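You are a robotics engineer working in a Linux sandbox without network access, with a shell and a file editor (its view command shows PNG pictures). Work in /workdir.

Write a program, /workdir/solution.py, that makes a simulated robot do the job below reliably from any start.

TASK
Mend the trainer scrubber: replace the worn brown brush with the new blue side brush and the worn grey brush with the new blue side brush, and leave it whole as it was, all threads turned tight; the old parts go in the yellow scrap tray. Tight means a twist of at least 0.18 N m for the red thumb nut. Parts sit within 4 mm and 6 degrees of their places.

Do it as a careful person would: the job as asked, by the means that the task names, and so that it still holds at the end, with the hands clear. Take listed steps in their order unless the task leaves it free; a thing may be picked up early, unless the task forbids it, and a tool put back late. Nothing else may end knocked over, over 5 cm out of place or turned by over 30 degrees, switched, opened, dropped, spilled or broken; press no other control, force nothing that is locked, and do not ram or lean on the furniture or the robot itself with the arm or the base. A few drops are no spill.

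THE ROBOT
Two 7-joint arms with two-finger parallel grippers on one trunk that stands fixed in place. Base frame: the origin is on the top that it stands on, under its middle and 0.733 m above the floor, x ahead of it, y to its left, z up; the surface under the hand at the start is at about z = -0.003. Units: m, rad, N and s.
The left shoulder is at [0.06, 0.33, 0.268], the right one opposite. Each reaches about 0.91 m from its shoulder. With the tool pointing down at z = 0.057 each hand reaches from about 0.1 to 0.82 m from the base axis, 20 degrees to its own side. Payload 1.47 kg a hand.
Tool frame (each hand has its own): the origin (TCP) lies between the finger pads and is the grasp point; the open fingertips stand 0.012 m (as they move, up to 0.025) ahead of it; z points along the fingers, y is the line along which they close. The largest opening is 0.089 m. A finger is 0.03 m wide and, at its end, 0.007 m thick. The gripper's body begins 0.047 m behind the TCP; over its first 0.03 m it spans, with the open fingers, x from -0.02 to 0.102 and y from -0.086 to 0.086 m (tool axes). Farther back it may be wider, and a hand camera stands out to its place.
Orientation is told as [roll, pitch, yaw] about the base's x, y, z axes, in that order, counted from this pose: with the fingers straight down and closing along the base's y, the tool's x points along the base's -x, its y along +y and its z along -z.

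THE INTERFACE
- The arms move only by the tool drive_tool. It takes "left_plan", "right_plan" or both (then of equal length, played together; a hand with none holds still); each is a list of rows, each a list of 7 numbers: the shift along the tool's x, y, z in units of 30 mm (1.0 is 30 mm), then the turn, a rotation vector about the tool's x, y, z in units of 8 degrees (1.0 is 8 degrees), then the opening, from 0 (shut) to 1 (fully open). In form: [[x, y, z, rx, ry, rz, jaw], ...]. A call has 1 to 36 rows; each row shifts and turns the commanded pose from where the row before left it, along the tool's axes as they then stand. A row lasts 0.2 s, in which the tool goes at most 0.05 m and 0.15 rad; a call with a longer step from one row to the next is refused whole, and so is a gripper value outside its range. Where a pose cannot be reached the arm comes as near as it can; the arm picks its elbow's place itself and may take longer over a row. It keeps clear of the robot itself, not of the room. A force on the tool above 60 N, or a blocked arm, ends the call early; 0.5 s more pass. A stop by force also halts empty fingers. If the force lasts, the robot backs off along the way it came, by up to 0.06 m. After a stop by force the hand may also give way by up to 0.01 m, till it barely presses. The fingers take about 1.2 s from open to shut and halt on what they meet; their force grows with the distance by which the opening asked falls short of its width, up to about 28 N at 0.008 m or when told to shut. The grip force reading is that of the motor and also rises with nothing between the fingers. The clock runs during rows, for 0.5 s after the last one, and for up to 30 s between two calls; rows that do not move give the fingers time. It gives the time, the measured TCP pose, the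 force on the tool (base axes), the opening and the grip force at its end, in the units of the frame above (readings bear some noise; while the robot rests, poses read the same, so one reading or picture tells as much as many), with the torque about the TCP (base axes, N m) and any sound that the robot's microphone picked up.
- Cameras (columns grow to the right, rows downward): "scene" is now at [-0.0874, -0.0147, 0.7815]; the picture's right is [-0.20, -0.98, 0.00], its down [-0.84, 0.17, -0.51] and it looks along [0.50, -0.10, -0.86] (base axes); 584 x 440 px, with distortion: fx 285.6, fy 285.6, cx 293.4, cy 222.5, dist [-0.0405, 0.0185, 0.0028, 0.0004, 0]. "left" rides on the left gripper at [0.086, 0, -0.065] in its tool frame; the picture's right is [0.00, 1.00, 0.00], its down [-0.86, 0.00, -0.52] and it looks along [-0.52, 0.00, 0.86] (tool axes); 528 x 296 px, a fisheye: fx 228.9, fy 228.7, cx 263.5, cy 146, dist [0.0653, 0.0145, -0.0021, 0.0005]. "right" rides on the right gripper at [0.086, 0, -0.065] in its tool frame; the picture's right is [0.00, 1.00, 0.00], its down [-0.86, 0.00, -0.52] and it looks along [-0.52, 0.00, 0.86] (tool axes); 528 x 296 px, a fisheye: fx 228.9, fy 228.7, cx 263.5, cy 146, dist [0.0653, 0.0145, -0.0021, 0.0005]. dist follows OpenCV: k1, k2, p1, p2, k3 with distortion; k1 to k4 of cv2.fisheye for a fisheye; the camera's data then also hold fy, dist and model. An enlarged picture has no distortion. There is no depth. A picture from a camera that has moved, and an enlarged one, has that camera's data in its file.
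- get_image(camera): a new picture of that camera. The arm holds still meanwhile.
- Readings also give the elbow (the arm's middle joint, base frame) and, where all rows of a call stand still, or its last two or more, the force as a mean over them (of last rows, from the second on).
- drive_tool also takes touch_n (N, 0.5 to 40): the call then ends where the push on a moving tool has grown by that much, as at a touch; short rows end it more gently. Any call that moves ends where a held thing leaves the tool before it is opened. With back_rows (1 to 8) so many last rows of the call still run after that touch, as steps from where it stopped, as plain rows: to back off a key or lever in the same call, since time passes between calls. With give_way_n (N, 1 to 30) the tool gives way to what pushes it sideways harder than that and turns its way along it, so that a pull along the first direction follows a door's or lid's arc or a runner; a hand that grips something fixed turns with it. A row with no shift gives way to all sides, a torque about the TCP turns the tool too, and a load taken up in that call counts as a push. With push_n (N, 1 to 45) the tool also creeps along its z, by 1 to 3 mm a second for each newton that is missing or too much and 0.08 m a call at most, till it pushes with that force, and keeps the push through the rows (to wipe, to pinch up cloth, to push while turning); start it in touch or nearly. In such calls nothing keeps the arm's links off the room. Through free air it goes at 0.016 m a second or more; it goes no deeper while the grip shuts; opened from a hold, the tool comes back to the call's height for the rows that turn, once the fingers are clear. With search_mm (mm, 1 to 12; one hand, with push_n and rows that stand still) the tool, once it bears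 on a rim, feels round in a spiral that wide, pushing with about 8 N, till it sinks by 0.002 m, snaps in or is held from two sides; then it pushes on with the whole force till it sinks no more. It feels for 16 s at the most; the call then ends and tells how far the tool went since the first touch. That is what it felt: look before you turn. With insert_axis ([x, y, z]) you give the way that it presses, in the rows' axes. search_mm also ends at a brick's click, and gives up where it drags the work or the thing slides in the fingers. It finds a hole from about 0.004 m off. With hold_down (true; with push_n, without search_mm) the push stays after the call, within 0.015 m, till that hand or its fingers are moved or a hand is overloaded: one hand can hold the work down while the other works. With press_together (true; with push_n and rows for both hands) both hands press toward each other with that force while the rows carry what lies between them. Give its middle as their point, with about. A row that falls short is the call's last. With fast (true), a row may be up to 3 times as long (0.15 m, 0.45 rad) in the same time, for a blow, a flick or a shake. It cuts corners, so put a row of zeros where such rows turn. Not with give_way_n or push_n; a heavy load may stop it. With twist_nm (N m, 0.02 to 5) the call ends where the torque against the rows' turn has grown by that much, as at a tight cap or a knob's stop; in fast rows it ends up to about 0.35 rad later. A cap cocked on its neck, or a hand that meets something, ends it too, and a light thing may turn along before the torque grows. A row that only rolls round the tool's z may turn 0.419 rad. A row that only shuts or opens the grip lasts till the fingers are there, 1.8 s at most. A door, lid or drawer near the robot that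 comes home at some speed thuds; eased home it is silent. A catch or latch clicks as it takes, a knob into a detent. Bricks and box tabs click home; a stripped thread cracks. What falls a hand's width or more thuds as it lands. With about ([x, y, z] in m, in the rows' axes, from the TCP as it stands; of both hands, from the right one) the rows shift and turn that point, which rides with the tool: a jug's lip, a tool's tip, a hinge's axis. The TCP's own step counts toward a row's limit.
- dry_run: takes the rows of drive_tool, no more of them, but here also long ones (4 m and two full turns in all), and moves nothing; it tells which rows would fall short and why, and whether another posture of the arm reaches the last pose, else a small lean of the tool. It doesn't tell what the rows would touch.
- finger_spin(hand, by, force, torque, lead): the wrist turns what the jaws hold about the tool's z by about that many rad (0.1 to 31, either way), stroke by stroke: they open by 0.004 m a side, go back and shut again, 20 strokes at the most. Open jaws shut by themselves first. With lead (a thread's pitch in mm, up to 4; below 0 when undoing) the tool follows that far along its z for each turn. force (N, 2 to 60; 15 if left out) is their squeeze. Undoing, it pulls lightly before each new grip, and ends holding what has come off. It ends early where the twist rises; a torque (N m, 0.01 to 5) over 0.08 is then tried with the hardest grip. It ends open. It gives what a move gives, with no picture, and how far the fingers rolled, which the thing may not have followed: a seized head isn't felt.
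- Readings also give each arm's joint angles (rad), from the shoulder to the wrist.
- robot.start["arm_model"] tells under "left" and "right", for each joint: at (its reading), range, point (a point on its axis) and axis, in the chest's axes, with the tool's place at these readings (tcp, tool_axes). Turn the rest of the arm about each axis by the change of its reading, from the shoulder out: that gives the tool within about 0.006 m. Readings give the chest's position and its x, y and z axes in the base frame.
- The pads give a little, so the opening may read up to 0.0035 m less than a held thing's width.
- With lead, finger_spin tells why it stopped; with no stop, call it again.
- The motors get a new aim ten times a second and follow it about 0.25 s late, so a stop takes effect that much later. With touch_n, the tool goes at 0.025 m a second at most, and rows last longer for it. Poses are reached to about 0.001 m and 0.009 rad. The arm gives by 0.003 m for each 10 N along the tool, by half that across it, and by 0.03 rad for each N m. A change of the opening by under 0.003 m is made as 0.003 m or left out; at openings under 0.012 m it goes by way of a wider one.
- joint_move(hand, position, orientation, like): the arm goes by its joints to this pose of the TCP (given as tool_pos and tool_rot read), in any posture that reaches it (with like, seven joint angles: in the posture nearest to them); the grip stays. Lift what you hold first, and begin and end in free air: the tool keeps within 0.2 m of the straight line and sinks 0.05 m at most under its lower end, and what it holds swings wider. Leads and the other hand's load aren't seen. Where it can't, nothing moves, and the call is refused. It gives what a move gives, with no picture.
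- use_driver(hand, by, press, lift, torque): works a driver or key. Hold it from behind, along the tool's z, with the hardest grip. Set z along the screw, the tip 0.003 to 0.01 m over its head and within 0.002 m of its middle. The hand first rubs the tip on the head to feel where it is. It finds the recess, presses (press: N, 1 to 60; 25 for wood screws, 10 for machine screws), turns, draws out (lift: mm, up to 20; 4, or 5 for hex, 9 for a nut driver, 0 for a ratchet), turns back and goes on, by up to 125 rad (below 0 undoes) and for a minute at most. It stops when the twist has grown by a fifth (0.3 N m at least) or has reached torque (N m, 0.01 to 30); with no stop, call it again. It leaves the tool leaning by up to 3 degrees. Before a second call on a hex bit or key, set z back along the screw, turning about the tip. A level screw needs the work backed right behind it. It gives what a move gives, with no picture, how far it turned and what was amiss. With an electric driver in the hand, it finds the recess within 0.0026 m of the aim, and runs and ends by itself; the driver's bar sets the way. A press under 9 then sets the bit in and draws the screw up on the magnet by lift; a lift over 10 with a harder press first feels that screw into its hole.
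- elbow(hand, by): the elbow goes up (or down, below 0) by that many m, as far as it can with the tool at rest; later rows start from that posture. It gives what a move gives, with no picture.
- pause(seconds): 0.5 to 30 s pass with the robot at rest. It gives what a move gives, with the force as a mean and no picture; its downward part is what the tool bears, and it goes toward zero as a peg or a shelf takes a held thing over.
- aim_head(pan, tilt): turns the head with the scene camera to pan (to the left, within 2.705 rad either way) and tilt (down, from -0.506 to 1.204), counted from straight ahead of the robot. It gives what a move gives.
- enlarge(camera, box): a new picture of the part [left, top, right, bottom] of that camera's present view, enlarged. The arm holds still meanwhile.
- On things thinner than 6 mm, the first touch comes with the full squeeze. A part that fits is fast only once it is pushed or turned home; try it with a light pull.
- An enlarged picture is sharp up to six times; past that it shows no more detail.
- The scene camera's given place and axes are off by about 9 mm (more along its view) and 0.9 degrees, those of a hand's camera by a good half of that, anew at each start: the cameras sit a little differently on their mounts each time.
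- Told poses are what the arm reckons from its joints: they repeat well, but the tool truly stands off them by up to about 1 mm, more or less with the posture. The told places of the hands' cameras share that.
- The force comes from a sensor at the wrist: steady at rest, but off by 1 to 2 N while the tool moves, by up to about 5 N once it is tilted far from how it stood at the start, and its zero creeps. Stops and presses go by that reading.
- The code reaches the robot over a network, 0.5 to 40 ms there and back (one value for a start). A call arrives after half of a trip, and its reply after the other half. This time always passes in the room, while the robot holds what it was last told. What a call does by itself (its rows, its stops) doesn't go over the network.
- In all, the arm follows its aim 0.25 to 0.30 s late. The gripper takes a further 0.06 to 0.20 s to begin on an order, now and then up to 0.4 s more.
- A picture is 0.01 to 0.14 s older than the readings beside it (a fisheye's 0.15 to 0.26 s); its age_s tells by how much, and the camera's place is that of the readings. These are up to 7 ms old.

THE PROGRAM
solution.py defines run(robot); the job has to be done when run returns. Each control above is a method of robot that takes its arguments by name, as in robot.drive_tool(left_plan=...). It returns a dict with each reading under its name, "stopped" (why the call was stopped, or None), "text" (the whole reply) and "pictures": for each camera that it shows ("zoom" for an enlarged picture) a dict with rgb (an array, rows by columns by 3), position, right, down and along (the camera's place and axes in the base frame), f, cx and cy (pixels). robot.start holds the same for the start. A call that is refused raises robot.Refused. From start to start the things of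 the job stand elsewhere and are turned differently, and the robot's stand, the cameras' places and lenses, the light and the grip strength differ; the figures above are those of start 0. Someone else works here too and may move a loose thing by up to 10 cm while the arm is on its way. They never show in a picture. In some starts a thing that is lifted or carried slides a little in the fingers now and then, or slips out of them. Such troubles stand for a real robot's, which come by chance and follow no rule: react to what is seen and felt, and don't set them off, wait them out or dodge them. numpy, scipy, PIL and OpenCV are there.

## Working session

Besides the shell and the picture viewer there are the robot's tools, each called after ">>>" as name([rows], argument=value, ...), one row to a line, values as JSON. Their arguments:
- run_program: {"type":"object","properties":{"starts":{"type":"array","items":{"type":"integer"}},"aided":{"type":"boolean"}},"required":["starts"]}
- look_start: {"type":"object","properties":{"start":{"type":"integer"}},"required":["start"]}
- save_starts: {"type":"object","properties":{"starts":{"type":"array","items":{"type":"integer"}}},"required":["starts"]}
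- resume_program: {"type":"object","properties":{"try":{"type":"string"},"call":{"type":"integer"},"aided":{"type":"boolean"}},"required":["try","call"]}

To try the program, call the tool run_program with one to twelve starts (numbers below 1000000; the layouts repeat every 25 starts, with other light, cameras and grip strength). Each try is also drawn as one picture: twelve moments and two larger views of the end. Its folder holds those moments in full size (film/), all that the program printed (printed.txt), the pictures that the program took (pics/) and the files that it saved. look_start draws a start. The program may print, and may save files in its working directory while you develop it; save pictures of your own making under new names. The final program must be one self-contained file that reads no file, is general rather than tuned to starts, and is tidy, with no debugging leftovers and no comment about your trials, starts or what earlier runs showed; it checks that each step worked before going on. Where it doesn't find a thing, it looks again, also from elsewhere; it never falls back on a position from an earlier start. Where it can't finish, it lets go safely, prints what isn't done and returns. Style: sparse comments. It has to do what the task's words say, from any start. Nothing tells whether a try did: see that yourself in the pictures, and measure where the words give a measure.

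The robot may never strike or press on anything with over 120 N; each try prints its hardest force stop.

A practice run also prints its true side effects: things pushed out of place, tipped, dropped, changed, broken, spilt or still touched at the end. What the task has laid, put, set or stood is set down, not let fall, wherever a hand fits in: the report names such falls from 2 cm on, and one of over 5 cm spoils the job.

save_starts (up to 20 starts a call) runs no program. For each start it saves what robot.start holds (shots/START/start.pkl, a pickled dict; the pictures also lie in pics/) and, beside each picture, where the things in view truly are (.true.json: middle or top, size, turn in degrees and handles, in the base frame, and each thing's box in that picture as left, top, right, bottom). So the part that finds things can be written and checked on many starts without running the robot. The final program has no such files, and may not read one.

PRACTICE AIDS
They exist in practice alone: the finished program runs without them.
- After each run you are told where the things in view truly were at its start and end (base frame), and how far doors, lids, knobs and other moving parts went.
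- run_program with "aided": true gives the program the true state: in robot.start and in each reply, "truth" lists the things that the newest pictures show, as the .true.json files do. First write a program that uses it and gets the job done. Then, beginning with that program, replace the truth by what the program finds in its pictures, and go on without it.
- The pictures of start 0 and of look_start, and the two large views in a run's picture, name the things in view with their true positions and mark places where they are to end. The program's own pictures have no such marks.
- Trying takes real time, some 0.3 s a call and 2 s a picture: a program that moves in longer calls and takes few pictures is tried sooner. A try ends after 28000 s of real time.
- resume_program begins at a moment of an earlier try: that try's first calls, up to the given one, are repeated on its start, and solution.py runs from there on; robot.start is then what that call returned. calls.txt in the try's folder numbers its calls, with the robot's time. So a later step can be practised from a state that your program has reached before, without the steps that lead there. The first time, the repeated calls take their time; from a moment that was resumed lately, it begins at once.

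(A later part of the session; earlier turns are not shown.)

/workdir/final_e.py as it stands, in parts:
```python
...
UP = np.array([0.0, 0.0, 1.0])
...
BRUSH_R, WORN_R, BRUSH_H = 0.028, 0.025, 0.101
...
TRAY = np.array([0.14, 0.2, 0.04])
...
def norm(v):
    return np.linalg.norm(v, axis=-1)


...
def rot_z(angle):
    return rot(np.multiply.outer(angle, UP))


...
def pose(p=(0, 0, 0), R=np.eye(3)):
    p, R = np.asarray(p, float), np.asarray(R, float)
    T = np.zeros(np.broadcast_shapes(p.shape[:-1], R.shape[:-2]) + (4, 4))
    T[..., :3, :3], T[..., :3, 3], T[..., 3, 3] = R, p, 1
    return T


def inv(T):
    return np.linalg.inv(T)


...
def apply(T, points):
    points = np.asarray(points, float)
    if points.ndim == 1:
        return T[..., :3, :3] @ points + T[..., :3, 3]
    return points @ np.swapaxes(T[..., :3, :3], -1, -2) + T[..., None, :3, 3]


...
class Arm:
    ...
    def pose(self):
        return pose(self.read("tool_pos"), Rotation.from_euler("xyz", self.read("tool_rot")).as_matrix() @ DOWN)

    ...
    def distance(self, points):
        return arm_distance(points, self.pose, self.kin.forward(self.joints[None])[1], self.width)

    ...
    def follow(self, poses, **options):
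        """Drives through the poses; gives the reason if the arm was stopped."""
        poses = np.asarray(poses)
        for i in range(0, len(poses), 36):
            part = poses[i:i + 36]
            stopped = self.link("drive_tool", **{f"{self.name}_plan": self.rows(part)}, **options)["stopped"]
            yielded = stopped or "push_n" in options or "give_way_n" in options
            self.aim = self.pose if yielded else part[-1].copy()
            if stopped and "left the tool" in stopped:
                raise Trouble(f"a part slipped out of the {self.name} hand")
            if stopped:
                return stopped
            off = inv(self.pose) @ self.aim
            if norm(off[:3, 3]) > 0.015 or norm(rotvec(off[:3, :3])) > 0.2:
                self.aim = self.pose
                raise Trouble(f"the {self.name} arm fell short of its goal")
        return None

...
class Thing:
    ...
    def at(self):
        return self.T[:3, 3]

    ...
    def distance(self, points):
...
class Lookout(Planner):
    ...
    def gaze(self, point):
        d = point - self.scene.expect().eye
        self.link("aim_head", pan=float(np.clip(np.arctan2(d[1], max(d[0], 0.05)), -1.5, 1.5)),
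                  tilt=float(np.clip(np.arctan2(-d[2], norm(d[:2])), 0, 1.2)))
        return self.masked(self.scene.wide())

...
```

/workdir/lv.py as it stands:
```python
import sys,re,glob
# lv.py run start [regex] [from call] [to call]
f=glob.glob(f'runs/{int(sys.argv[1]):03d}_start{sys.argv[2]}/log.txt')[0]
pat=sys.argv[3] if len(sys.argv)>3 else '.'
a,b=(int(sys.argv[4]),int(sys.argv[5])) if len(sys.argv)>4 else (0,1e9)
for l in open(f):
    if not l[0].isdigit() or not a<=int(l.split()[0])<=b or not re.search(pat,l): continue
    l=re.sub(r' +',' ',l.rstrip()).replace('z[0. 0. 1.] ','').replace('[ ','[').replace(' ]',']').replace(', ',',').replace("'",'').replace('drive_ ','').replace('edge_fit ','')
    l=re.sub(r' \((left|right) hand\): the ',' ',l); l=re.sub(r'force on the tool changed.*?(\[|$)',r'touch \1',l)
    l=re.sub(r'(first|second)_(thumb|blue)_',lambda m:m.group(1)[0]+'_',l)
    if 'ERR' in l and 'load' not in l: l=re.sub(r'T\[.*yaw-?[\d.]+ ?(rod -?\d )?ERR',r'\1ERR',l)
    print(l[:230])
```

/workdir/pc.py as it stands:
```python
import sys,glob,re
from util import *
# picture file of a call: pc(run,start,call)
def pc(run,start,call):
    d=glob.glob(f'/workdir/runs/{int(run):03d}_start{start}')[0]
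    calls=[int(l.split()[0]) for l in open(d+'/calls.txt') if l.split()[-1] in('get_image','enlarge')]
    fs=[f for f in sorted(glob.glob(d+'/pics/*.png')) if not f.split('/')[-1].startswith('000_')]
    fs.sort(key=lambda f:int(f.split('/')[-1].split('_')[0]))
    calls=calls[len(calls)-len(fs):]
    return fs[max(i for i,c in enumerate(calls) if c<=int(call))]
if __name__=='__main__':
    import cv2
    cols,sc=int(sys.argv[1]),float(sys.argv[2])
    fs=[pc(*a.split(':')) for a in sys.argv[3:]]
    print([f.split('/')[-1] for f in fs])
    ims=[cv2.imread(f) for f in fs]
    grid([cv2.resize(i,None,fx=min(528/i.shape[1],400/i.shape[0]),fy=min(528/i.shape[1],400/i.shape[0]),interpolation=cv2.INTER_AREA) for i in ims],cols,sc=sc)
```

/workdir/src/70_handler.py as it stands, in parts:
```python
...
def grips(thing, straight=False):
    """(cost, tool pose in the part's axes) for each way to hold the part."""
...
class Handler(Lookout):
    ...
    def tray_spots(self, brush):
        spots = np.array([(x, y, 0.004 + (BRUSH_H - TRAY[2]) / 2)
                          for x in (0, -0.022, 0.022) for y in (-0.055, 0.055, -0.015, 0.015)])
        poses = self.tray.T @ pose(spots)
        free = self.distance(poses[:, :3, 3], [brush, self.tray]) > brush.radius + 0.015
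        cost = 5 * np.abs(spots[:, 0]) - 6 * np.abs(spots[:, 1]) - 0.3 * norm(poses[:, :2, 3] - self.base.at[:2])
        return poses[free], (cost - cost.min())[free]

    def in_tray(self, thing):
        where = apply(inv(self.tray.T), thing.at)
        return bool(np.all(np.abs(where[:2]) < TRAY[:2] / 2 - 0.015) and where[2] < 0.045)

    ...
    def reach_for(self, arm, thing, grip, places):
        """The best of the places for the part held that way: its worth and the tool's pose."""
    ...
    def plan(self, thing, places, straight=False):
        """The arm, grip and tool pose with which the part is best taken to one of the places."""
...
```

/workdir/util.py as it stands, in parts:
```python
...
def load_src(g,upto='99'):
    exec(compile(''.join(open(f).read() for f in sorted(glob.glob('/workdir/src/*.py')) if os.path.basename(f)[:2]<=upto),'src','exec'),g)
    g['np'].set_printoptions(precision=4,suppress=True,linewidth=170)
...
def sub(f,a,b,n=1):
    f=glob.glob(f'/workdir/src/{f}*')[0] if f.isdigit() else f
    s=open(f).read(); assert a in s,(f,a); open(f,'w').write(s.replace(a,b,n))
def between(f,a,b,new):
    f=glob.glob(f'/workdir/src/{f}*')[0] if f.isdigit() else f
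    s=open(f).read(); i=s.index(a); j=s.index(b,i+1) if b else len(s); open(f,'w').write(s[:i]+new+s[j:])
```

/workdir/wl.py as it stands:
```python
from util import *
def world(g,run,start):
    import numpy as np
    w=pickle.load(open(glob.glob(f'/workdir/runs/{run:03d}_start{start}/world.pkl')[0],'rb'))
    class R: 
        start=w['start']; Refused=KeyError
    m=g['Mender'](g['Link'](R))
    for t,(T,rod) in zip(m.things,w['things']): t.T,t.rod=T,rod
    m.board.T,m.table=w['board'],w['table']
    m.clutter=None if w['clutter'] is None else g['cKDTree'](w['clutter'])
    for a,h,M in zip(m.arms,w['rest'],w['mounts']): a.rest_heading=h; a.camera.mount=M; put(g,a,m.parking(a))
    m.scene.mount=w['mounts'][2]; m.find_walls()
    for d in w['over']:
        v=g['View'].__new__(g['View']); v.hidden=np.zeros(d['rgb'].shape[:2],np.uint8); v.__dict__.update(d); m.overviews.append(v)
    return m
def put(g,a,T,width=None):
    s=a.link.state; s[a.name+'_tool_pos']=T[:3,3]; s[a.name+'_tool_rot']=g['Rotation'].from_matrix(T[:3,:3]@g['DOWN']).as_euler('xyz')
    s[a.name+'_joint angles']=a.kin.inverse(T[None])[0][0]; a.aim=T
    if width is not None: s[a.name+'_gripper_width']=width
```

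>>> run_program(starts=[259,261,262,263,264,265,266,267,268,269,270,271])

```text
start 259: the program ran to its end; ended at 968 s after 626 calls; force stops 0; side effects: none; picture: runs/052_start259/film.png
truly, at the start (base frame, m): trainer scrubber base middle [0.495, -0.01, 0.078], turned 179.0 degrees; silver tie bar middle [0.495, -0.01, 0.132], turned 179.0 degrees; blue side brush middle [0.743, 0.083, 0.054], turned 69.0 degrees; blue side brush middle [0.676, -0.029, 0.054], turned 156.0 degrees; red thumb nut middle [0.567, -0.012, 0.148], turned 179.0 degrees; red thumb nut middle [0.423, -0.009, 0.15], turned -49.0 degrees; worn brown brush middle [0.567, -0.012, 0.072], turned 179.0 degrees; worn grey brush middle [0.423, -0.009, 0.072], turned 179.0 degrees; scrap tray top [0.154, -0.027, -0.004], turned 178.0 degrees
truly, at the end (base frame, m): trainer scrubber base middle [0.496, -0.01, 0.078], turned 179.0 degrees; silver tie bar middle [0.496, -0.009, 0.132], turned 179.0 degrees; blue side brush middle [0.424, -0.008, 0.072], turned 37.0 degrees; blue side brush middle [0.568, -0.01, 0.072], turned 155.0 degrees; red thumb nut middle [0.568, -0.01, 0.148], turned 46.0 degrees; red thumb nut middle [0.424, -0.009, 0.148], turned 52.0 degrees; worn brown brush middle [0.153, -0.084, 0.046], turned 133.0 degrees; worn grey brush middle [0.156, 0.029, 0.046], turned 163.0 degrees; scrap tray top [0.154, -0.027, -0.004], turned 178.0 degrees
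The scrubber is mended.

start 261: the program ran to its end; ended at 965 s after 630 calls; force stops 0; side effects: none; picture: runs/052_start261/film.png
truly, at the start (base frame, m): trainer scrubber base middle [0.498, -0.042, 0.08], turned -6.0 degrees; silver tie bar middle [0.498, -0.042, 0.134], turned -6.0 degrees; blue side brush middle [0.29, -0.121, 0.056], turned -18.0 degrees; blue side brush middle [0.31, 0.034, 0.056], turned -6.0 degrees; red thumb nut middle [0.426, -0.034, 0.151], turned 35.0 degrees; red thumb nut middle [0.569, -0.05, 0.151], turned 25.0 degrees; worn brown brush middle [0.426, -0.034, 0.074], turned -6.0 degrees; worn grey brush middle [0.569, -0.05, 0.074], turned -6.0 degrees; scrap tray top [0.883, -0.068, -0.003], turned 12.0 degrees; scrubber leaflet middle [0.626, 0.22, 0.126], turned -12.0 degrees; scrubber work board middle [0.489, -0.031, -0.001], turned -6.0 degrees
truly, at the end (base frame, m): trainer scrubber base middle [0.498, -0.042, 0.08], turned -6.0 degrees; silver tie bar middle [0.498, -0.042, 0.134], turned -6.0 degrees; blue side brush middle [0.427, -0.034, 0.074], turned -14.0 degrees; blue side brush middle [0.57, -0.049, 0.074], turned -12.0 degrees; red thumb nut middle [0.427, -0.034, 0.15], turned -173.0 degrees; red thumb nut middle [0.57, -0.049, 0.15], turned 57.0 degrees; worn brown brush middle [0.869, -0.128, 0.048], turned -62.0 degrees; worn grey brush middle [0.849, -0.02, 0.048], turned -93.0 degrees; scrap tray top [0.883, -0.068, -0.003], turned 12.0 degrees; scrubber leaflet middle [0.626, 0.22, 0.126], turned -12.0 degrees
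The scrubber is mended.

start 262: the program ran to its end; ended at 1038 s after 646 calls; force stops 0; side effects: none; picture: runs/052_start262/film.png
truly, at the start (base frame, m): trainer scrubber base middle [0.282, 0.156, 0.077], turned -89.0 degrees; silver tie bar middle [0.282, 0.156, 0.131], turned -89.0 degrees; blue side brush middle [0.234, 0.35, 0.053], turned -89.0 degrees; blue side brush middle [0.369, 0.37, 0.053], turned -14.0 degrees; red thumb nut middle [0.281, 0.228, 0.147], turned -89.0 degrees; red thumb nut middle [0.283, 0.084, 0.147], turned -89.0 degrees; worn brown brush middle [0.281, 0.228, 0.071], turned -89.0 degrees; worn grey brush middle [0.283, 0.084, 0.071], turned -89.0 degrees; scrap tray top [0.328, -0.239, -0.005], turned -104.0 degrees; scrubber leaflet middle [0.562, 0.065, 0.123], turned -86.0 degrees
truly, at the end (base frame, m): trainer scrubber base middle [0.282, 0.156, 0.077], turned -89.0 degrees; silver tie bar middle [0.282, 0.155, 0.131], turned -90.0 degrees; blue side brush middle [0.281, 0.227, 0.071], turned -111.0 degrees; blue side brush middle [0.284, 0.083, 0.071], turned -72.0 degrees; red thumb nut middle [0.281, 0.228, 0.147], turned 168.0 degrees; red thumb nut middle [0.283, 0.084, 0.147], turned -168.0 degrees; worn brown brush middle [0.381, -0.254, 0.045], turned -119.0 degrees; worn grey brush middle [0.273, -0.225, 0.045], turned -119.0 degrees
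The scrubber is mended.

start 263: the program ran to its end; ended at 972 s after 603 calls; force stops 0; side effects: none; picture: runs/052_start263/film.png
truly, at the start (base frame, m): trainer scrubber base middle [0.498, 0.069, 0.085], turned 7.0 degrees; silver tie bar middle [0.498, 0.069, 0.139], turned 7.0 degrees; blue side brush middle [0.291, -0.039, 0.061], turned -87.0 degrees; blue side brush middle [0.342, 0.048, 0.061], turned -102.0 degrees; red thumb nut middle [0.427, 0.061, 0.155], turned 7.0 degrees; red thumb nut middle [0.57, 0.078, 0.155], turned 7.0 degrees; worn brown brush middle [0.427, 0.061, 0.079], turned 7.0 degrees; worn grey brush middle [0.57, 0.078, 0.079], turned 7.0 degrees; scrap tray top [0.877, 0.112, 0.003], turned 18.0 degrees; scrubber leaflet middle [0.446, 0.37, 0.131], turned 7.0 degrees; scrubber work board middle [0.487, 0.078, 0.005], turned 7.0 degrees
truly, at the end (base frame, m): trainer scrubber base middle [0.499, 0.07, 0.085], turned 7.0 degrees; silver tie bar middle [0.499, 0.07, 0.139], turned 7.0 degrees; blue side brush middle [0.428, 0.062, 0.079], turned -33.0 degrees; blue side brush middle [0.57, 0.079, 0.079], turned 12.0 degrees; red thumb nut middle [0.427, 0.062, 0.155], turned -28.0 degrees; red thumb nut middle [0.57, 0.079, 0.155], turned -47.0 degrees; worn brown brush middle [0.861, 0.165, 0.053], turned 4.0 degrees; worn grey brush middle [0.872, 0.053, 0.053], turned 93.0 degrees; scrap tray top [0.877, 0.112, 0.003], turned 18.0 degrees; scrubber leaflet middle [0.446, 0.37, 0.131], turned 7.0 degrees
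The scrubber is mended.

start 264: the program ran to its end; ended at 141 s after 111 calls; force stops 0; side effects: none; picture: runs/052_start264/film.png
truly, at the start (base frame, m): trainer scrubber base middle [0.549, -0.033, 0.078], turned 176.0 degrees; silver tie bar middle [0.549, -0.033, 0.132], turned 176.0 degrees; blue side brush middle [0.694, 0.046, 0.054], turned -180.0 degrees; red thumb nut middle [0.477, -0.028, 0.149], turned -57.0 degrees; worn brown brush middle [0.621, -0.038, 0.072], turned 178.0 degrees; worn grey brush middle [0.477, -0.028, 0.072], turned -139.0 degrees; scrap tray top [0.188, -0.006, -0.004], turned 169.0 degrees; scrubber leaflet middle [0.674, -0.121, 0.131], turned -136.0 degrees; scrubber work board middle [0.559, -0.045, -0.002], turned 177.0 degrees; yellow scrap tray middle [0.188, -0.006, 0.012], turned 169.0 degrees
truly, at the end (base frame, m): trainer scrubber base middle [0.549, -0.033, 0.078], turned 176.0 degrees; silver tie bar middle [0.549, -0.033, 0.132], turned 176.0 degrees; blue side brush middle [0.694, 0.046, 0.054], turned -180.0 degrees; red thumb nut middle [0.477, -0.028, 0.149], turned -57.0 degrees; worn brown brush middle [0.621, -0.038, 0.072], turned 178.0 degrees; worn grey brush middle [0.477, -0.028, 0.072], turned -139.0 degrees; scrap tray top [0.188, -0.006, -0.004], turned 169.0 degrees; scrubber leaflet middle [0.674, -0.121, 0.131], turned -136.0 degrees
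Stopped: the scrubber was not found. Not done: undo the first thumb nut; undo the second thumb nut; take off the tie bar; put the worn brown brush in the tray; fit the first blue brush; put the worn grey brush in the tray; fit the second blue brush; put the tie bar back; screw the first thumb nut on tight; screw the second thumb nut on tight.

start 265: the program ran to its end; ended at 988 s after 617 calls; force stops 0; side effects: none; picture: runs/052_start265/film.png
truly, at the start (base frame, m): trainer scrubber base middle [0.466, 0.042, 0.081], turned 5.0 degrees; silver tie bar middle [0.466, 0.042, 0.135], turned 5.0 degrees; blue side brush middle [0.229, -0.068, 0.057], turned 112.0 degrees; blue side brush middle [0.268, 0.035, 0.057], turned -75.0 degrees; red thumb nut middle [0.394, 0.037, 0.151], turned 5.0 degrees; red thumb nut middle [0.538, 0.048, 0.153], turned -118.0 degrees; worn brown brush middle [0.394, 0.037, 0.075], turned 5.0 degrees; worn grey brush middle [0.538, 0.048, 0.075], turned 5.0 degrees; scrap tray top [0.826, 0.112, -0.002], turned 19.0 degrees; scrubber work board middle [0.455, 0.051, 0.0], turned 5.0 degrees; scrubber leaflet middle [0.49, 0.489, 0.119], turned -1.0 degrees
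truly, at the end (base frame, m): trainer scrubber base middle [0.466, 0.043, 0.081], turned 5.0 degrees; silver tie bar middle [0.466, 0.042, 0.135], turned 5.0 degrees; blue side brush middle [0.395, 0.037, 0.075], turned 155.0 degrees; blue side brush middle [0.538, 0.049, 0.075], turned -104.0 degrees; red thumb nut middle [0.394, 0.037, 0.151], turned -78.0 degrees; red thumb nut middle [0.538, 0.048, 0.151], turned 42.0 degrees; worn brown brush middle [0.788, 0.157, 0.049], turned -26.0 degrees; worn grey brush middle [0.844, 0.058, 0.049], turned -41.0 degrees; scrap tray top [0.826, 0.112, -0.002], turned 19.0 degrees; scrubber leaflet middle [0.49, 0.489, 0.119], turned -1.0 degrees
The scrubber is mended.

start 266: the program ran to its end; ended at 1103 s after 685 calls; force stops 0; side effects: none; picture: runs/052_start266/film.png
truly, at the start (base frame, m): trainer scrubber base middle [0.487, 0.014, 0.086], turned 1.0 degrees; silver tie bar middle [0.487, 0.014, 0.14], turned 1.0 degrees; blue side brush middle [0.278, -0.128, 0.05], turned -127.0 degrees; blue side brush middle [0.319, 0.034, 0.062], turned -173.0 degrees; red thumb nut middle [0.415, 0.013, 0.159], turned -49.0 degrees; red thumb nut middle [0.559, 0.016, 0.157], turned 153.0 degrees; worn brown brush middle [0.415, 0.013, 0.08], turned 1.0 degrees; worn grey brush middle [0.559, 0.016, 0.08], turned 1.0 degrees; scrap tray top [0.877, 0.03, 0.004], turned -20.0 degrees; scrubber leaflet middle [0.534, 0.305, 0.133], turned 0.0 degrees
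truly, at the end (base frame, m): trainer scrubber base middle [0.487, 0.014, 0.086], turned 1.0 degrees; silver tie bar middle [0.487, 0.014, 0.14], turned 1.0 degrees; blue side brush middle [0.559, 0.016, 0.08], turned -87.0 degrees; blue side brush middle [0.416, 0.013, 0.08], turned -167.0 degrees; red thumb nut middle [0.168, 0.009, 0.008], turned 146.0 degrees; red thumb nut middle [0.165, 0.109, 0.008], turned 130.0 degrees; worn brown brush middle [0.84, -0.016, 0.054], turned 9.0 degrees; worn grey brush middle [0.877, 0.087, 0.054], turned 87.0 degrees; scrap tray top [0.877, 0.03, 0.004], turned -20.0 degrees; scrubber leaflet middle [0.534, 0.305, 0.133], turned 0.0 degrees
Stopped: the scrubber was not made out. Not done: put the tie bar back; screw the first thumb nut on tight; screw the second thumb nut on tight.

start 267: the program ran to its end; ended at 957 s after 616 calls; force stops 0; side effects: none; picture: runs/052_start267/film.png
truly, at the start (base frame, m): trainer scrubber base middle [0.312, -0.155, 0.078], turned -40.0 degrees; silver tie bar middle [0.312, -0.155, 0.132], turned -40.0 degrees; blue side brush middle [0.101, -0.037, 0.054], turned -165.0 degrees; blue side brush middle [0.177, 0.013, 0.054], turned -116.0 degrees; red thumb nut middle [0.257, -0.108, 0.149], turned 43.0 degrees; red thumb nut middle [0.367, -0.201, 0.149], turned -117.0 degrees; worn brown brush middle [0.257, -0.108, 0.072], turned -40.0 degrees; worn grey brush middle [0.367, -0.201, 0.072], turned -40.0 degrees; scrap tray top [0.625, -0.372, -0.005], turned -13.0 degrees; scrubber leaflet middle [0.523, 0.038, 0.124], turned -39.0 degrees; scrubber work board middle [0.31, -0.141, -0.003], turned -40.0 degrees
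truly, at the end (base frame, m): trainer scrubber base middle [0.312, -0.155, 0.078], turned -40.0 degrees; silver tie bar middle [0.312, -0.155, 0.132], turned -40.0 degrees; blue side brush middle [0.367, -0.202, 0.072], turned -143.0 degrees; blue side brush middle [0.257, -0.108, 0.072], turned -71.0 degrees; red thumb nut middle [0.257, -0.109, 0.148], turned -179.0 degrees; red thumb nut middle [0.367, -0.202, 0.148], turned -177.0 degrees; worn brown brush middle [0.613, -0.425, 0.046], turned -98.0 degrees; worn grey brush middle [0.637, -0.318, 0.046], turned -47.0 degrees; scrap tray top [0.625, -0.372, -0.005], turned -13.0 degrees; scrubber leaflet middle [0.523, 0.038, 0.124], turned -39.0 degrees
The scrubber is mended.

start 268: the program ran to its end; ended at 933 s after 596 calls; force stops 0; side effects: none; picture: runs/052_start268/film.png
truly, at the start (base frame, m): trainer scrubber base middle [0.465, 0.018, 0.077], turned 0.0 degrees; silver tie bar middle [0.465, 0.018, 0.131], turned 0.0 degrees; blue side brush middle [0.249, -0.122, 0.041], turned 116.0 degrees; blue side brush middle [0.468, -0.076, 0.053], turned -72.0 degrees; red thumb nut middle [0.393, 0.018, 0.147], turned 0.0 degrees; red thumb nut middle [0.537, 0.018, 0.149], turned -72.0 degrees; worn brown brush middle [0.393, 0.018, 0.071], turned 0.0 degrees; worn grey brush middle [0.537, 0.018, 0.071], turned 0.0 degrees; scrap tray top [0.835, 0.001, -0.005], turned -13.0 degrees; scrubber leaflet middle [0.55, 0.295, 0.123], turned -5.0 degrees; scrubber work board middle [0.455, 0.028, -0.003], turned 0.0 degrees
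truly, at the end (base frame, m): trainer scrubber base middle [0.465, 0.018, 0.077], turned 0.0 degrees; silver tie bar middle [0.465, 0.018, 0.131], turned 0.0 degrees; blue side brush middle [0.393, 0.019, 0.071], turned 143.0 degrees; blue side brush middle [0.537, 0.018, 0.071], turned -44.0 degrees; red thumb nut middle [0.393, 0.019, 0.147], turned -88.0 degrees; red thumb nut middle [0.537, 0.018, 0.147], turned 137.0 degrees; worn brown brush middle [0.821, -0.052, 0.045], turned -74.0 degrees; worn grey brush middle [0.826, 0.058, 0.045], turned 47.0 degrees; scrap tray top [0.835, 0.001, -0.005], turned -13.0 degrees; scrubber leaflet middle [0.55, 0.295, 0.123], turned -5.0 degrees
The scrubber is mended.

start 269: the program ran to its end; ended at 963 s after 606 calls; force stops 0; side effects: none; picture: runs/052_start269/film.png
truly, at the start (base frame, m): trainer scrubber base middle [0.35, 0.147, 0.086], turned -92.0 degrees; silver tie bar middle [0.35, 0.147, 0.14], turned -92.0 degrees; blue side brush middle [0.288, 0.376, 0.062], turned -173.0 degrees; blue side brush middle [0.419, 0.356, 0.062], turned -20.0 degrees; red thumb nut middle [0.352, 0.219, 0.156], turned -92.0 degrees; red thumb nut middle [0.348, 0.075, 0.158], turned -102.0 degrees; worn brown brush middle [0.352, 0.219, 0.08], turned -92.0 degrees; worn grey brush middle [0.348, 0.075, 0.08], turned -92.0 degrees; scrap tray top [0.355, -0.239, 0.004], turned -88.0 degrees; scrubber leaflet middle [0.625, 0.187, 0.132], turned -89.0 degrees; scrubber work board middle [0.36, 0.157, 0.006], turned -92.0 degrees; yellow scrap tray middle [0.355, -0.239, 0.02], turned -88.0 degrees
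truly, at the end (base frame, m): trainer scrubber base middle [0.353, 0.148, 0.086], turned -94.0 degrees; silver tie bar middle [0.352, 0.148, 0.14], turned -94.0 degrees; blue side brush middle [0.358, 0.22, 0.08], turned 162.0 degrees; blue side brush middle [0.348, 0.076, 0.08], turned -78.0 degrees; red thumb nut middle [0.358, 0.22, 0.156], turned -172.0 degrees; red thumb nut middle [0.348, 0.076, 0.156], turned -86.0 degrees; worn brown brush middle [0.299, -0.237, 0.054], turned -148.0 degrees; worn grey brush middle [0.409, -0.237, 0.054], turned -103.0 degrees; scrap tray top [0.355, -0.239, 0.004], turned -88.0 degrees; scrubber leaflet middle [0.625, 0.187, 0.132], turned -89.0 degrees
The scrubber is mended.

start 270: the program ran to its end; ended at 808 s after 431 calls; force stops 0; side effects: none; picture: runs/052_start270/film.png
truly, at the start (base frame, m): trainer scrubber base middle [0.403, 0.035, 0.078], turned 3.0 degrees; silver tie bar middle [0.403, 0.035, 0.132], turned 3.0 degrees; blue side brush middle [0.193, -0.04, 0.054], turned 89.0 degrees; blue side brush middle [0.187, 0.101, 0.054], turned 107.0 degrees; red thumb nut middle [0.331, 0.031, 0.149], turned -108.0 degrees; red thumb nut middle [0.475, 0.039, 0.148], turned 3.0 degrees; worn brown brush middle [0.331, 0.031, 0.072], turned 3.0 degrees; worn grey brush middle [0.475, 0.039, 0.072], turned 3.0 degrees; scrap tray top [0.789, 0.054, -0.004], turned -17.0 degrees; scrubber work board middle [0.392, 0.045, -0.002], turned 3.0 degrees
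truly, at the end (base frame, m): trainer scrubber base middle [0.402, 0.035, 0.078], turned 3.0 degrees; silver tie bar middle [0.411, -0.125, -0.001], turned 3.0 degrees; blue side brush middle [0.33, 0.031, 0.072], turned -35.0 degrees; blue side brush middle [0.187, 0.101, 0.054], turned 107.0 degrees; red thumb nut middle [0.374, 0.196, 0.0], turned -49.0 degrees; red thumb nut middle [0.473, 0.2, 0.0], turned -39.0 degrees; worn brown brush middle [0.79, -0.005, 0.046], turned -85.0 degrees; worn grey brush middle [0.474, 0.039, 0.072], turned 3.0 degrees; scrap tray top [0.789, 0.054, -0.004], turned -17.0 degrees
Stopped: no hand gets at the worn grey brush. Not done: put the worn grey brush in the tray; fit the second blue brush; put the tie bar back; screw the first thumb nut on tight; screw the second thumb nut on tight.

start 271: the program ran to its end; ended at 1169 s after 728 calls; force stops 0; side effects: none; picture: runs/052_start271/film.png
truly, at the start (base frame, m): trainer scrubber base middle [0.471, -0.032, 0.081], turned -6.0 degrees; silver tie bar middle [0.471, -0.032, 0.135], turned -6.0 degrees; blue side brush middle [0.243, -0.095, 0.057], turned 52.0 degrees; blue side brush middle [0.35, -0.202, 0.022], turned -2.0 degrees; red thumb nut middle [0.399, -0.025, 0.152], turned 22.0 degrees; red thumb nut middle [0.543, -0.039, 0.151], turned -6.0 degrees; worn brown brush middle [0.399, -0.025, 0.075], turned -6.0 degrees; worn grey brush middle [0.543, -0.039, 0.075], turned -6.0 degrees; scrap tray top [0.848, -0.053, -0.001], turned 1.0 degrees; scrubber work board middle [0.462, -0.021, 0.001], turned -6.0 degrees; scrubber leaflet middle [0.605, 0.238, 0.127], turned -6.0 degrees
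truly, at the end (base frame, m): trainer scrubber base middle [0.471, -0.032, 0.081], turned -6.0 degrees; silver tie bar middle [0.471, -0.032, 0.135], turned -6.0 degrees; blue side brush middle [0.399, -0.025, 0.075], turned 65.0 degrees; blue side brush middle [0.543, -0.039, 0.075], turned 84.0 degrees; red thumb nut middle [0.399, -0.025, 0.151], turned 106.0 degrees; red thumb nut middle [0.542, -0.039, 0.151], turned -97.0 degrees; worn brown brush middle [0.828, -0.108, 0.049], turned -79.0 degrees; worn grey brush middle [0.825, -0.001, 0.049], turned -39.0 degrees; scrap tray top [0.848, -0.053, -0.001], turned 1.0 degrees; scrubber leaflet middle [0.606, 0.238, 0.127], turned -6.0 degrees
The scrubber is mended.
```

```bash
cd /workdir && cat src/*.py exp/dbg.py > solution.py; python -c "import solution"; rm -f log.txt; python pc.py 4 0.55 52:266:685 52:266:668 52:266:660 52:270:431
```

```text
['736_scene.png', '719_scene.png', '709_zoom.png', '476_zoom.png']
```

View /workdir/pics/m.png

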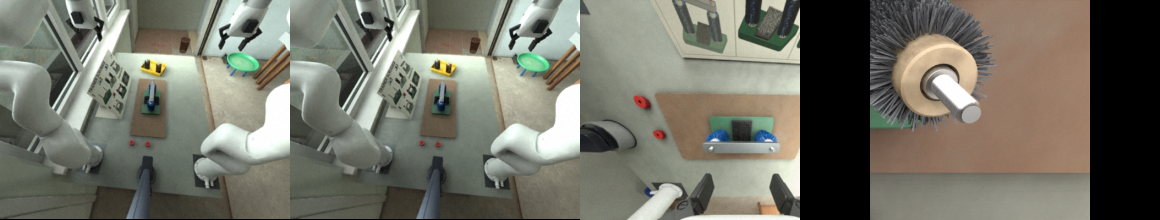

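>>> run_program(starts=[266,270], aided=true)

```text
start 266: the program ran to its end; ended at 1008 s after 654 calls; force stops 0; side effects: none; picture: runs/053_start266/film.png
truly, at the start (base frame, m): trainer scrubber base middle [0.487, 0.014, 0.086], turned 1.0 degrees; silver tie bar middle [0.487, 0.014, 0.14], turned 1.0 degrees; blue side brush middle [0.278, -0.128, 0.05], turned -127.0 degrees; blue side brush middle [0.319, 0.034, 0.062], turned -173.0 degrees; red thumb nut middle [0.415, 0.013, 0.159], turned -49.0 degrees; red thumb nut middle [0.559, 0.016, 0.157], turned 153.0 degrees; worn brown brush middle [0.415, 0.013, 0.08], turned 1.0 degrees; worn grey brush middle [0.559, 0.016, 0.08], turned 1.0 degrees; scrap tray top [0.877, 0.03, 0.004], turned -20.0 degrees; scrubber leaflet middle [0.534, 0.305, 0.133], turned 0.0 degrees
truly, at the end (base frame, m): trainer scrubber base middle [0.487, 0.014, 0.086], turned 1.0 degrees; silver tie bar middle [0.488, 0.014, 0.14], turned 1.0 degrees; blue side brush middle [0.416, 0.013, 0.08], turned 133.0 degrees; blue side brush middle [0.56, 0.015, 0.08], turned 91.0 degrees; red thumb nut middle [0.415, 0.012, 0.156], turned 107.0 degrees; red thumb nut middle [0.559, 0.016, 0.156], turned 70.0 degrees; worn brown brush middle [0.84, -0.015, 0.054], turned 9.0 degrees; worn grey brush middle [0.895, 0.093, 0.029], turned 67.0 degrees; scrap tray top [0.88, 0.029, 0.004], turned -21.0 degrees; scrubber leaflet middle [0.534, 0.303, 0.133], turned 0.0 degrees
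The scrubber is mended.

start 270: the program ran to its end; ended at 771 s after 410 calls; force stops 0; side effects: none; picture: runs/053_start270/film.png
truly, at the start (base frame, m): trainer scrubber base middle [0.403, 0.035, 0.078], turned 3.0 degrees; silver tie bar middle [0.403, 0.035, 0.132], turned 3.0 degrees; blue side brush middle [0.193, -0.04, 0.054], turned 89.0 degrees; blue side brush middle [0.187, 0.101, 0.054], turned 107.0 degrees; red thumb nut middle [0.331, 0.031, 0.149], turned -108.0 degrees; red thumb nut middle [0.475, 0.039, 0.148], turned 3.0 degrees; worn brown brush middle [0.331, 0.031, 0.072], turned 3.0 degrees; worn grey brush middle [0.475, 0.039, 0.072], turned 3.0 degrees; scrap tray top [0.789, 0.054, -0.004], turned -17.0 degrees; scrubber work board middle [0.392, 0.045, -0.002], turned 3.0 degrees
truly, at the end (base frame, m): trainer scrubber base middle [0.402, 0.035, 0.078], turned 3.0 degrees; silver tie bar middle [0.412, -0.127, -0.001], turned 3.0 degrees; blue side brush middle [0.331, 0.032, 0.072], turned 73.0 degrees; blue side brush middle [0.187, 0.101, 0.054], turned 107.0 degrees; red thumb nut middle [0.374, 0.196, 0.0], turned -48.0 degrees; red thumb nut middle [0.276, 0.32, 0.0], turned 67.0 degrees; worn brown brush middle [0.795, -0.006, 0.046], turned -120.0 degrees; worn grey brush middle [0.474, 0.039, 0.072], turned 3.0 degrees; scrap tray top [0.789, 0.054, -0.004], turned -17.0 degrees
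Stopped: no hand gets at the worn grey brush. Not done: put the worn grey brush in the tray; fit the second blue brush; put the tie bar back; screw the first thumb nut on tight; screw the second thumb nut on tight.
```

```bash
cd /workdir; python lv.py 53 270 '!!|tray' | cut -c1-190 | head -14; cat > t_u.py <<'EOF'
from wl import *
load_src(globals())
np.set_printoptions(precision=3,suppress=True,linewidth=200)
m=world(globals(),53,270); print(m.walls, m.tray.at, m.table)
c=m.clutter.data; k=c[norm((c-m.tray.at)[:,:2])<0.25]; print(len(k)); print(np.unique((k/0.04).round()*0.04,axis=0).tolist()[:40])
for t in m.nuts+[m.bar]: t.rod=0; t.T=pose([0.3,-0.2,0])
m.worn[0].rod=0; m.worn[0].T=pose([0.795,-0.006,0.046])
b=m.worn[1]; S=m.tray_spots(b); print(S[0][:,:2,3].tolist())
for cost,g in grips(b):
    print(round(cost,2),[round(float(m.reach_for(a,b,g,(b.T[None],0))[0]),2) for a in m.arms],[round(float(m.reach_for(a,b,g,S)[0]),2) for a in m.arms])
EOF
python t_u.py | cut -c1-900; python - <<'EOF'
from PIL import Image
import glob
fs=sorted(glob.glob('runs/053_start270/pics/*.png'))
im=Image.new('RGB',(528+393,296))
im.paste(Image.open([f for f in fs if 'left' in f][1]),(0,0)); im.paste(Image.open(sorted(glob.glob('runs/053_start270/film/*'))[-1]).resize((393,296)),(528,0)); im.save('pics/m.png')
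EOF
```

```text
97 127s > search scrap_tray (View,View,View,View)
98 132s > measure right scrap_tray
100 133s < measure_tray right = False
100 133s < measure = False rod 0 ERR tray [-19.3 -30.1 -1.] yaw -2.2 tilt 0/0.0
111 150s > measure left scrap_tray
113 151s < measure_tray left = True
113 151s < measure = True rod 0 ERR tray [-3.6 -17. -0.9] yaw 0.6 tilt 0/0.0
235 361s !! SOUND [heard: thud]
235 361s !! travel a part slipped out of the right hand
235 361s !! carry a part slipped out of the right hand
235 361s !! set_aside a part slipped out of the right hand
235 361s !! unscrew a part slipped out of the right hand
271 405s > fetch worn_brown_brush tray_spots
286 429s > put_in_tray right
[(array([-0.053,  0.999,  0.   ]), np.float64(0.45624654011075066)), (array([ 0.053, -0.999, -0.   ]), np.float64(1.2650111752610775))] [0.785 0.037 0.011] -0.008861782176345031
435
[[0.64, 0.24, 0.08], [0.68, 0.2, 0.04], [0.68, 0.2, 0.08], [0.68, 0.2, 0.12], [0.68, 0.2, 0.16], [0.68, 0.24, 0.04], [0.68, 0.24, 0.08], [0.68, 0.24, 0.12], [0.72, 0.16, 0.08], [0.72, 0.16, 0.12], [0.72, 0.16, 0.16], [0.72, 0.16, 0.2], [0.72, 0.16, 0.24], [0.72, 0.2, 0.04], [0.72, 0.2, 0.08], [0.72, 0.2, 0.12], [0.72, 0.2, 0.16], [0.72, 0.2, 0.2], [0.72, 0.24, 0.04], [0.72, 0.24, 0.08], [0.72, 0.28, 0.04], [0.76, 0.04, 0.04], [0.76, 0.08, 0.04], [0.76, 0.16, 0.12], [0.76, 0.16, 0.2], [0.76, 0.16, 0.24], [0.76, 0.2, 0.04], [0.76, 0.2, 0.08], [0.76, 0.2, 0.12], [0.76, 0.2, 0.16], [0.76, 0.2, 0.2], [0.76, 0.24, 0.04], [0.76, 0.24, 0.08], [0.76, 0.24, 0.12], [0.76, 0.28, 0.04], [0.8, 0.04, 0.04], [0.8, 0.08, 0.04], [0.8, 0.12, 0.08], [0.8, 0.12, 0.12], [0.8, 0.16, 0.08]]
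[]
0 [1.0, 1.0] [-inf, -inf]
0.2 [1.0, 1.0] [-inf, -inf]
0.2 [1.0, 1.0] [-inf, -inf]
0.3 [0.99, 0.99] [-inf, -inf]
0.3 [1.0, 0.99] [-inf, -inf]
0.37 [0.99, 0.99] [-inf, -inf]
0.37 [0.98, 0.98] [-inf, -inf]
0.43 [0.96, 0.99] [-inf, -inf]
0.43 [0.98, 0.97] [-inf, -inf]
0.5 [0.78, 0.87] [-inf, -inf]
0.5 [0.96, 0.96] [-inf, -inf]
```

View /workdir/pics/m.png

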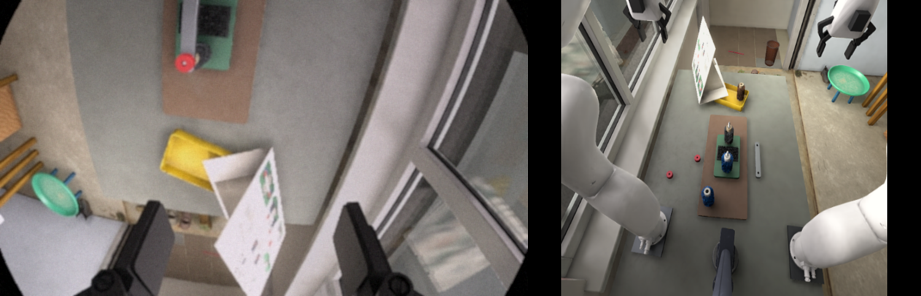

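```bash
cd /workdir && grep -E '^(TRAY|BRUSH_R|WORN_R|BRUSH_H|NUT)' src/*.py | cut -c1-160; cat > /tmp/e.py <<'EOF'
from util import *
between('70','''    def tray_spots(self, brush):''','''    def in_tray(self, thing):''','''    def tray_spots(self, brush):
        spots = [*itertools.product((0, -0.022, 0.022), (-0.055, 0.055, -0.015, 0.015)),
                 *itertools.product((-0.03, 0.03), (-0.06, 0.06, -0.04, 0.04))]
        poses = self.tray.T @ pose([(x, y, 0.004 + (BRUSH_H - TRAY[2]) / 2) for x, y in spots])
        points, room = poses[:, :3, 3], brush.radius + (0.004 if brush.cramped else 0.012)
        free = self.distance(points, [brush, self.tray]) > room
        cost = np.abs(spots) @ [5, -6] - 0.3 * norm((points - self.base.at)[:, :2])
        if not any(self.in_tray(other) for other in self.worn if other is not brush):
            crowds_out_the_other = cdist(points, points[free]).max(1, initial=0) < 2 * brush.radius + 0.008
            cost += crowds_out_the_other
        return poses[free], (cost - cost.min())[free]

''')
EOF
PYTHONPATH=. python /tmp/e.py; sed -n '/def tray_spots/,/def clearing/p' src/70_handler.py | tail -9; cat > t_u.py <<'EOF'
from wl import *
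load_src(globals())
np.set_printoptions(precision=3,suppress=True,linewidth=200)
for r,s,tr in (53,270,None),(53,270,(0.789,0.054,-17)),(40,210,None),(40,210,(0.798,0.104,3)),(53,266,None),(49,258,None),(35,101,None),(25,22,None):
    m=world(globals(),r,s)
    if tr: m.tray.T=pose([*tr[:2],m.tray.at[2]],rot_z(np.radians(tr[2])))
    for t in m.nuts+[m.bar]: t.rod=0; t.T=pose([0.3,-0.6,0])
    out=[]
    for b in m.worn:
        for b.cramped in False,True:
            S=m.tray_spots(b); p=m.plan(b,S)
            if p: break
        if not p: out.append(None); break
        w,T=m.reach_for(p[0],b,p[1],S); b.rod=0; b.T=T@inv(p[1])
        out.append((p[0].name,b.cramped,round(float(w),2),apply(inv(m.tray.T),b.at)[:2].round(3).tolist())); b.cramped=False
    print(s,out)
EOF
python t_u.py
```

```text
src/10_geom.py:NUT_R, NUT_H = 0.016, 0.017
src/10_geom.py:BRUSH_R, WORN_R, BRUSH_H = 0.028, 0.025, 0.101
src/10_geom.py:TRAY = np.array([0.14, 0.2, 0.04])
            crowds_out_the_other = cdist(points, points[free]).max(1, initial=0) < 2 * brush.radius + 0.008
            cost += crowds_out_the_other
        return poses[free], (cost - cost.min())[free]

    def in_tray(self, thing):
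        where = apply(inv(self.tray.T), thing.at)
        return bool(np.all(np.abs(where[:2]) < TRAY[:2] / 2 - 0.015) and where[2] < 0.045)

    def clearing(self, thing, T):
270 [('right', False, 0.86, [-0.03, -0.06]), ('right', False, 0.44, [0.03, -0.04])]
270 [('left', False, -0.25, [0.03, -0.06]), ('right', True, 0.45, [-0.03, -0.06])]
210 [('right', False, 0.7, [-0.0, -0.055]), None]
210 [('right', False, 0.58, [0.0, -0.055]), None]
266 [('right', False, 0.85, [-0.03, -0.06]), ('left', False, 0.68, [-0.03, 0.06])]
258 [('right', False, 1.0, [-0.0, -0.055]), ('right', False, 0.99, [0.0, 0.055])]
101 [('right', False, 1.0, [0.0, 0.055]), ('left', False, 1.0, [0.0, -0.055])]
22 [('right', False, 1.0, [0.0, -0.055]), ('left', False, 1.0, [0.0, 0.055])]
```

```bash
cd /workdir && cat > /tmp/e.py <<'EOF'
from util import *
between('70','''    def tray_spots(self, brush):''','''    def in_tray(self, thing):''','''    def tray_spots(self, brush):
        spots = np.array([*itertools.product((0, -0.022, 0.022), (-0.055, 0.055, -0.015, 0.015)),
                          *itertools.product((-0.03, 0.03), (-0.06, 0.06, -0.04, 0.04))])
        poses = self.tray.T @ pose([(x, y, 0.004 + (BRUSH_H - TRAY[2]) / 2) for x, y in spots])
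        points, by_the_wall = poses[:, :3, 3], np.abs(spots[:, 0]) > 0.025
        room = np.min([self.distance(points + UP * rise, [brush, self.tray]) for rise in (0, 0.05, 0.1)], 0)
        free = room > brush.radius + (0.004 if brush.cramped else 0.012)
        cost = np.abs(spots) @ [5, -6] + 0.3 * by_the_wall - 0.3 * norm((points - self.base.at)[:, :2])
        if not any(self.in_tray(other) for other in self.worn if other is not brush):
            crowds_out_the_other = cdist(points, points[free]).max(1, initial=0) < 2 * brush.radius + 0.008
            cost += 1.5 * crowds_out_the_other
        return poses[free], cost[free] - cost[free].min(initial=np.inf)

''')
EOF
PYTHONPATH=. python /tmp/e.py; python t_u.py; sed -n '395,470p' runs/052_start266/calls.txt | tr '\n' ';' | sed 's/drive_tool/d/g; s/ s / /g; s/enlarge/e/g; s/pause/p/g; s/\.[0-9] / /g' | cut -c1-1100
```

```text
270 [('right', False, 0.98, [-0.03, -0.06]), ('right', False, 0.68, [0.03, -0.04])]
270 [('left', False, 0.87, [0.022, -0.055]), None]
210 [('right', False, 0.7, [-0.0, -0.055]), None]
210 [('right', False, 0.58, [0.0, -0.055]), None]
266 [('right', False, 0.75, [-0.022, -0.055]), ('left', False, 0.57, [-0.022, 0.055])]
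258 [('right', False, 1.0, [-0.0, -0.055]), ('right', False, 1.0, [0.0, 0.055])]
101 [('right', False, 1.0, [0.0, 0.055]), ('left', False, 1.0, [0.0, -0.055])]
22 [('right', False, 1.0, [0.0, -0.055]), ('left', False, 1.0, [0.0, 0.055])]
395 610 d;396 612 d;397 613 p;398 613 e;399 614 d;400 616 d;401 617 d;402 618 p;403 618 e;404 624 d;405 625 p;406 625 e;407 626 e;408 626 e;409 630 d;410 631 p;411 631 get_image;412 635 d;413 637 d;414 639 elbow;415 640 p;416 640 e;417 641 d;418 642 d;419 642 d;420 645 d;421 647 d;422 648 d;423 649 p;424 649 e;425 656 d;426 659 d;427 660 d;428 661 p;429 661 get_image;430 661 e;431 662 d;432 665 d;433 667 d;434 669 p;435 669 e;436 670 d;437 671 d;438 673 d;439 674 p;440 674 e;441 679 d;442 680 d;443 681 p;444 681 e;445 682 d;446 684 d;447 686 d;448 688 d;449 689 p;450 689 e;451 693 d;452 694 d;453 695 p;454 695 e;455 695 e;456 697 d;457 697 d;458 698 d;459 700 d;460 706 d;461 708 d;462 710 d;463 711 d;464 713 d;465 714 p;466 714 e;467 718 d;468 719 p;469 719 e;470 720 e;
```

```bash
cd /workdir && cat > /tmp/e.py <<'EOF'
from util import *
sub('70','''        if not any(self.in_tray(other) for other in self.worn if other is not brush):
            crowds_out_the_other = cdist(points, points[free]).max(1, initial=0) < 2 * brush.radius + 0.008
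            cost += 1.5 * crowds_out_the_other
''','''        # In a partly covered tray the first brush takes a corner, to leave room for the second.
        if not free.all() and not any(self.in_tray(other) for other in self.worn if other is not brush):
            cost -= 1.5 * by_the_wall
''')
EOF
PYTHONPATH=. python /tmp/e.py; python t_u.py; sed -n '471,560p' runs/052_start266/calls.txt | tr '\n' ';' | sed 's/drive_tool/d/g; s/ s / /g; s/enlarge/e/g; s/pause/p/g; s/get_image/G/g; s/aim_head/H/g; s/ [0-9]*\.[0-9] //g' | cut -c1-700; echo; python pc.py 6 0.42 $(awk '$1>=466 && $1<=545 && ($4=="enlarge"||$4=="get_image"){print "52:266:"$1}' runs/052_start266/calls.txt | head -24)
```

```text
270 [('right', False, 0.98, [-0.03, -0.06]), ('right', False, 0.68, [0.03, -0.04])]
270 [('left', False, 0.88, [0.03, -0.06]), ('right', True, 0.59, [-0.03, -0.06])]
210 [('right', False, 0.7, [-0.0, -0.055]), None]
210 [('right', False, 0.58, [0.0, -0.055]), None]
266 [('right', False, 0.75, [-0.022, -0.055]), ('left', False, 0.57, [-0.022, 0.055])]
258 [('right', False, 1.0, [-0.0, -0.055]), ('right', False, 1.0, [0.0, 0.055])]
101 [('right', False, 1.0, [0.0, 0.055]), ('left', False, 1.0, [0.0, -0.055])]
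22 [('right', False, 1.0, [0.0, -0.055]), ('left', False, 1.0, [0.0, 0.055])]
471e;472d;473d;474p;475e;476d;477d;478d;479d;480d;481p;482G;483d;484p;485e;486G;487d;488d;489d;490d;491p;492G;493d;494d;495d;496d;497p;498G;499d;500d;501p;502G;503d;504d;505p;506G;507d;508d;509p;510G;511d;512p;513d;514d;515d;516p;517e;518d;519p;520G;521e;522d;523H;524p;525G;526H;527p;528G;529H;530p;531G;532d;533p;534e;535d;536p;537G;538e;539d;540H;541p;542G;543H;544p;545G;546H;547p;548G;549d;550p;551e;552d;553p;554G;555e;556d;557H;558p;559G;560H;

['515_zoom.png', '518_zoom.png', '519_zoom.png', '520_zoom.png', '524_zoom.png', '532_left.png', '535_zoom.png', '536_left.png', '542_left.png', '548_left.png', '552_left.png', '556_left.png', '560_left.png', '568_zoom.png', '571_left.png', '572_zoom.png', '576_scene.png', '579_scene.png', '582_scene.png', '585_zoom.png', '588_left.png', '589_zoom.png', '593_scene.png', '596_scene.png']
```

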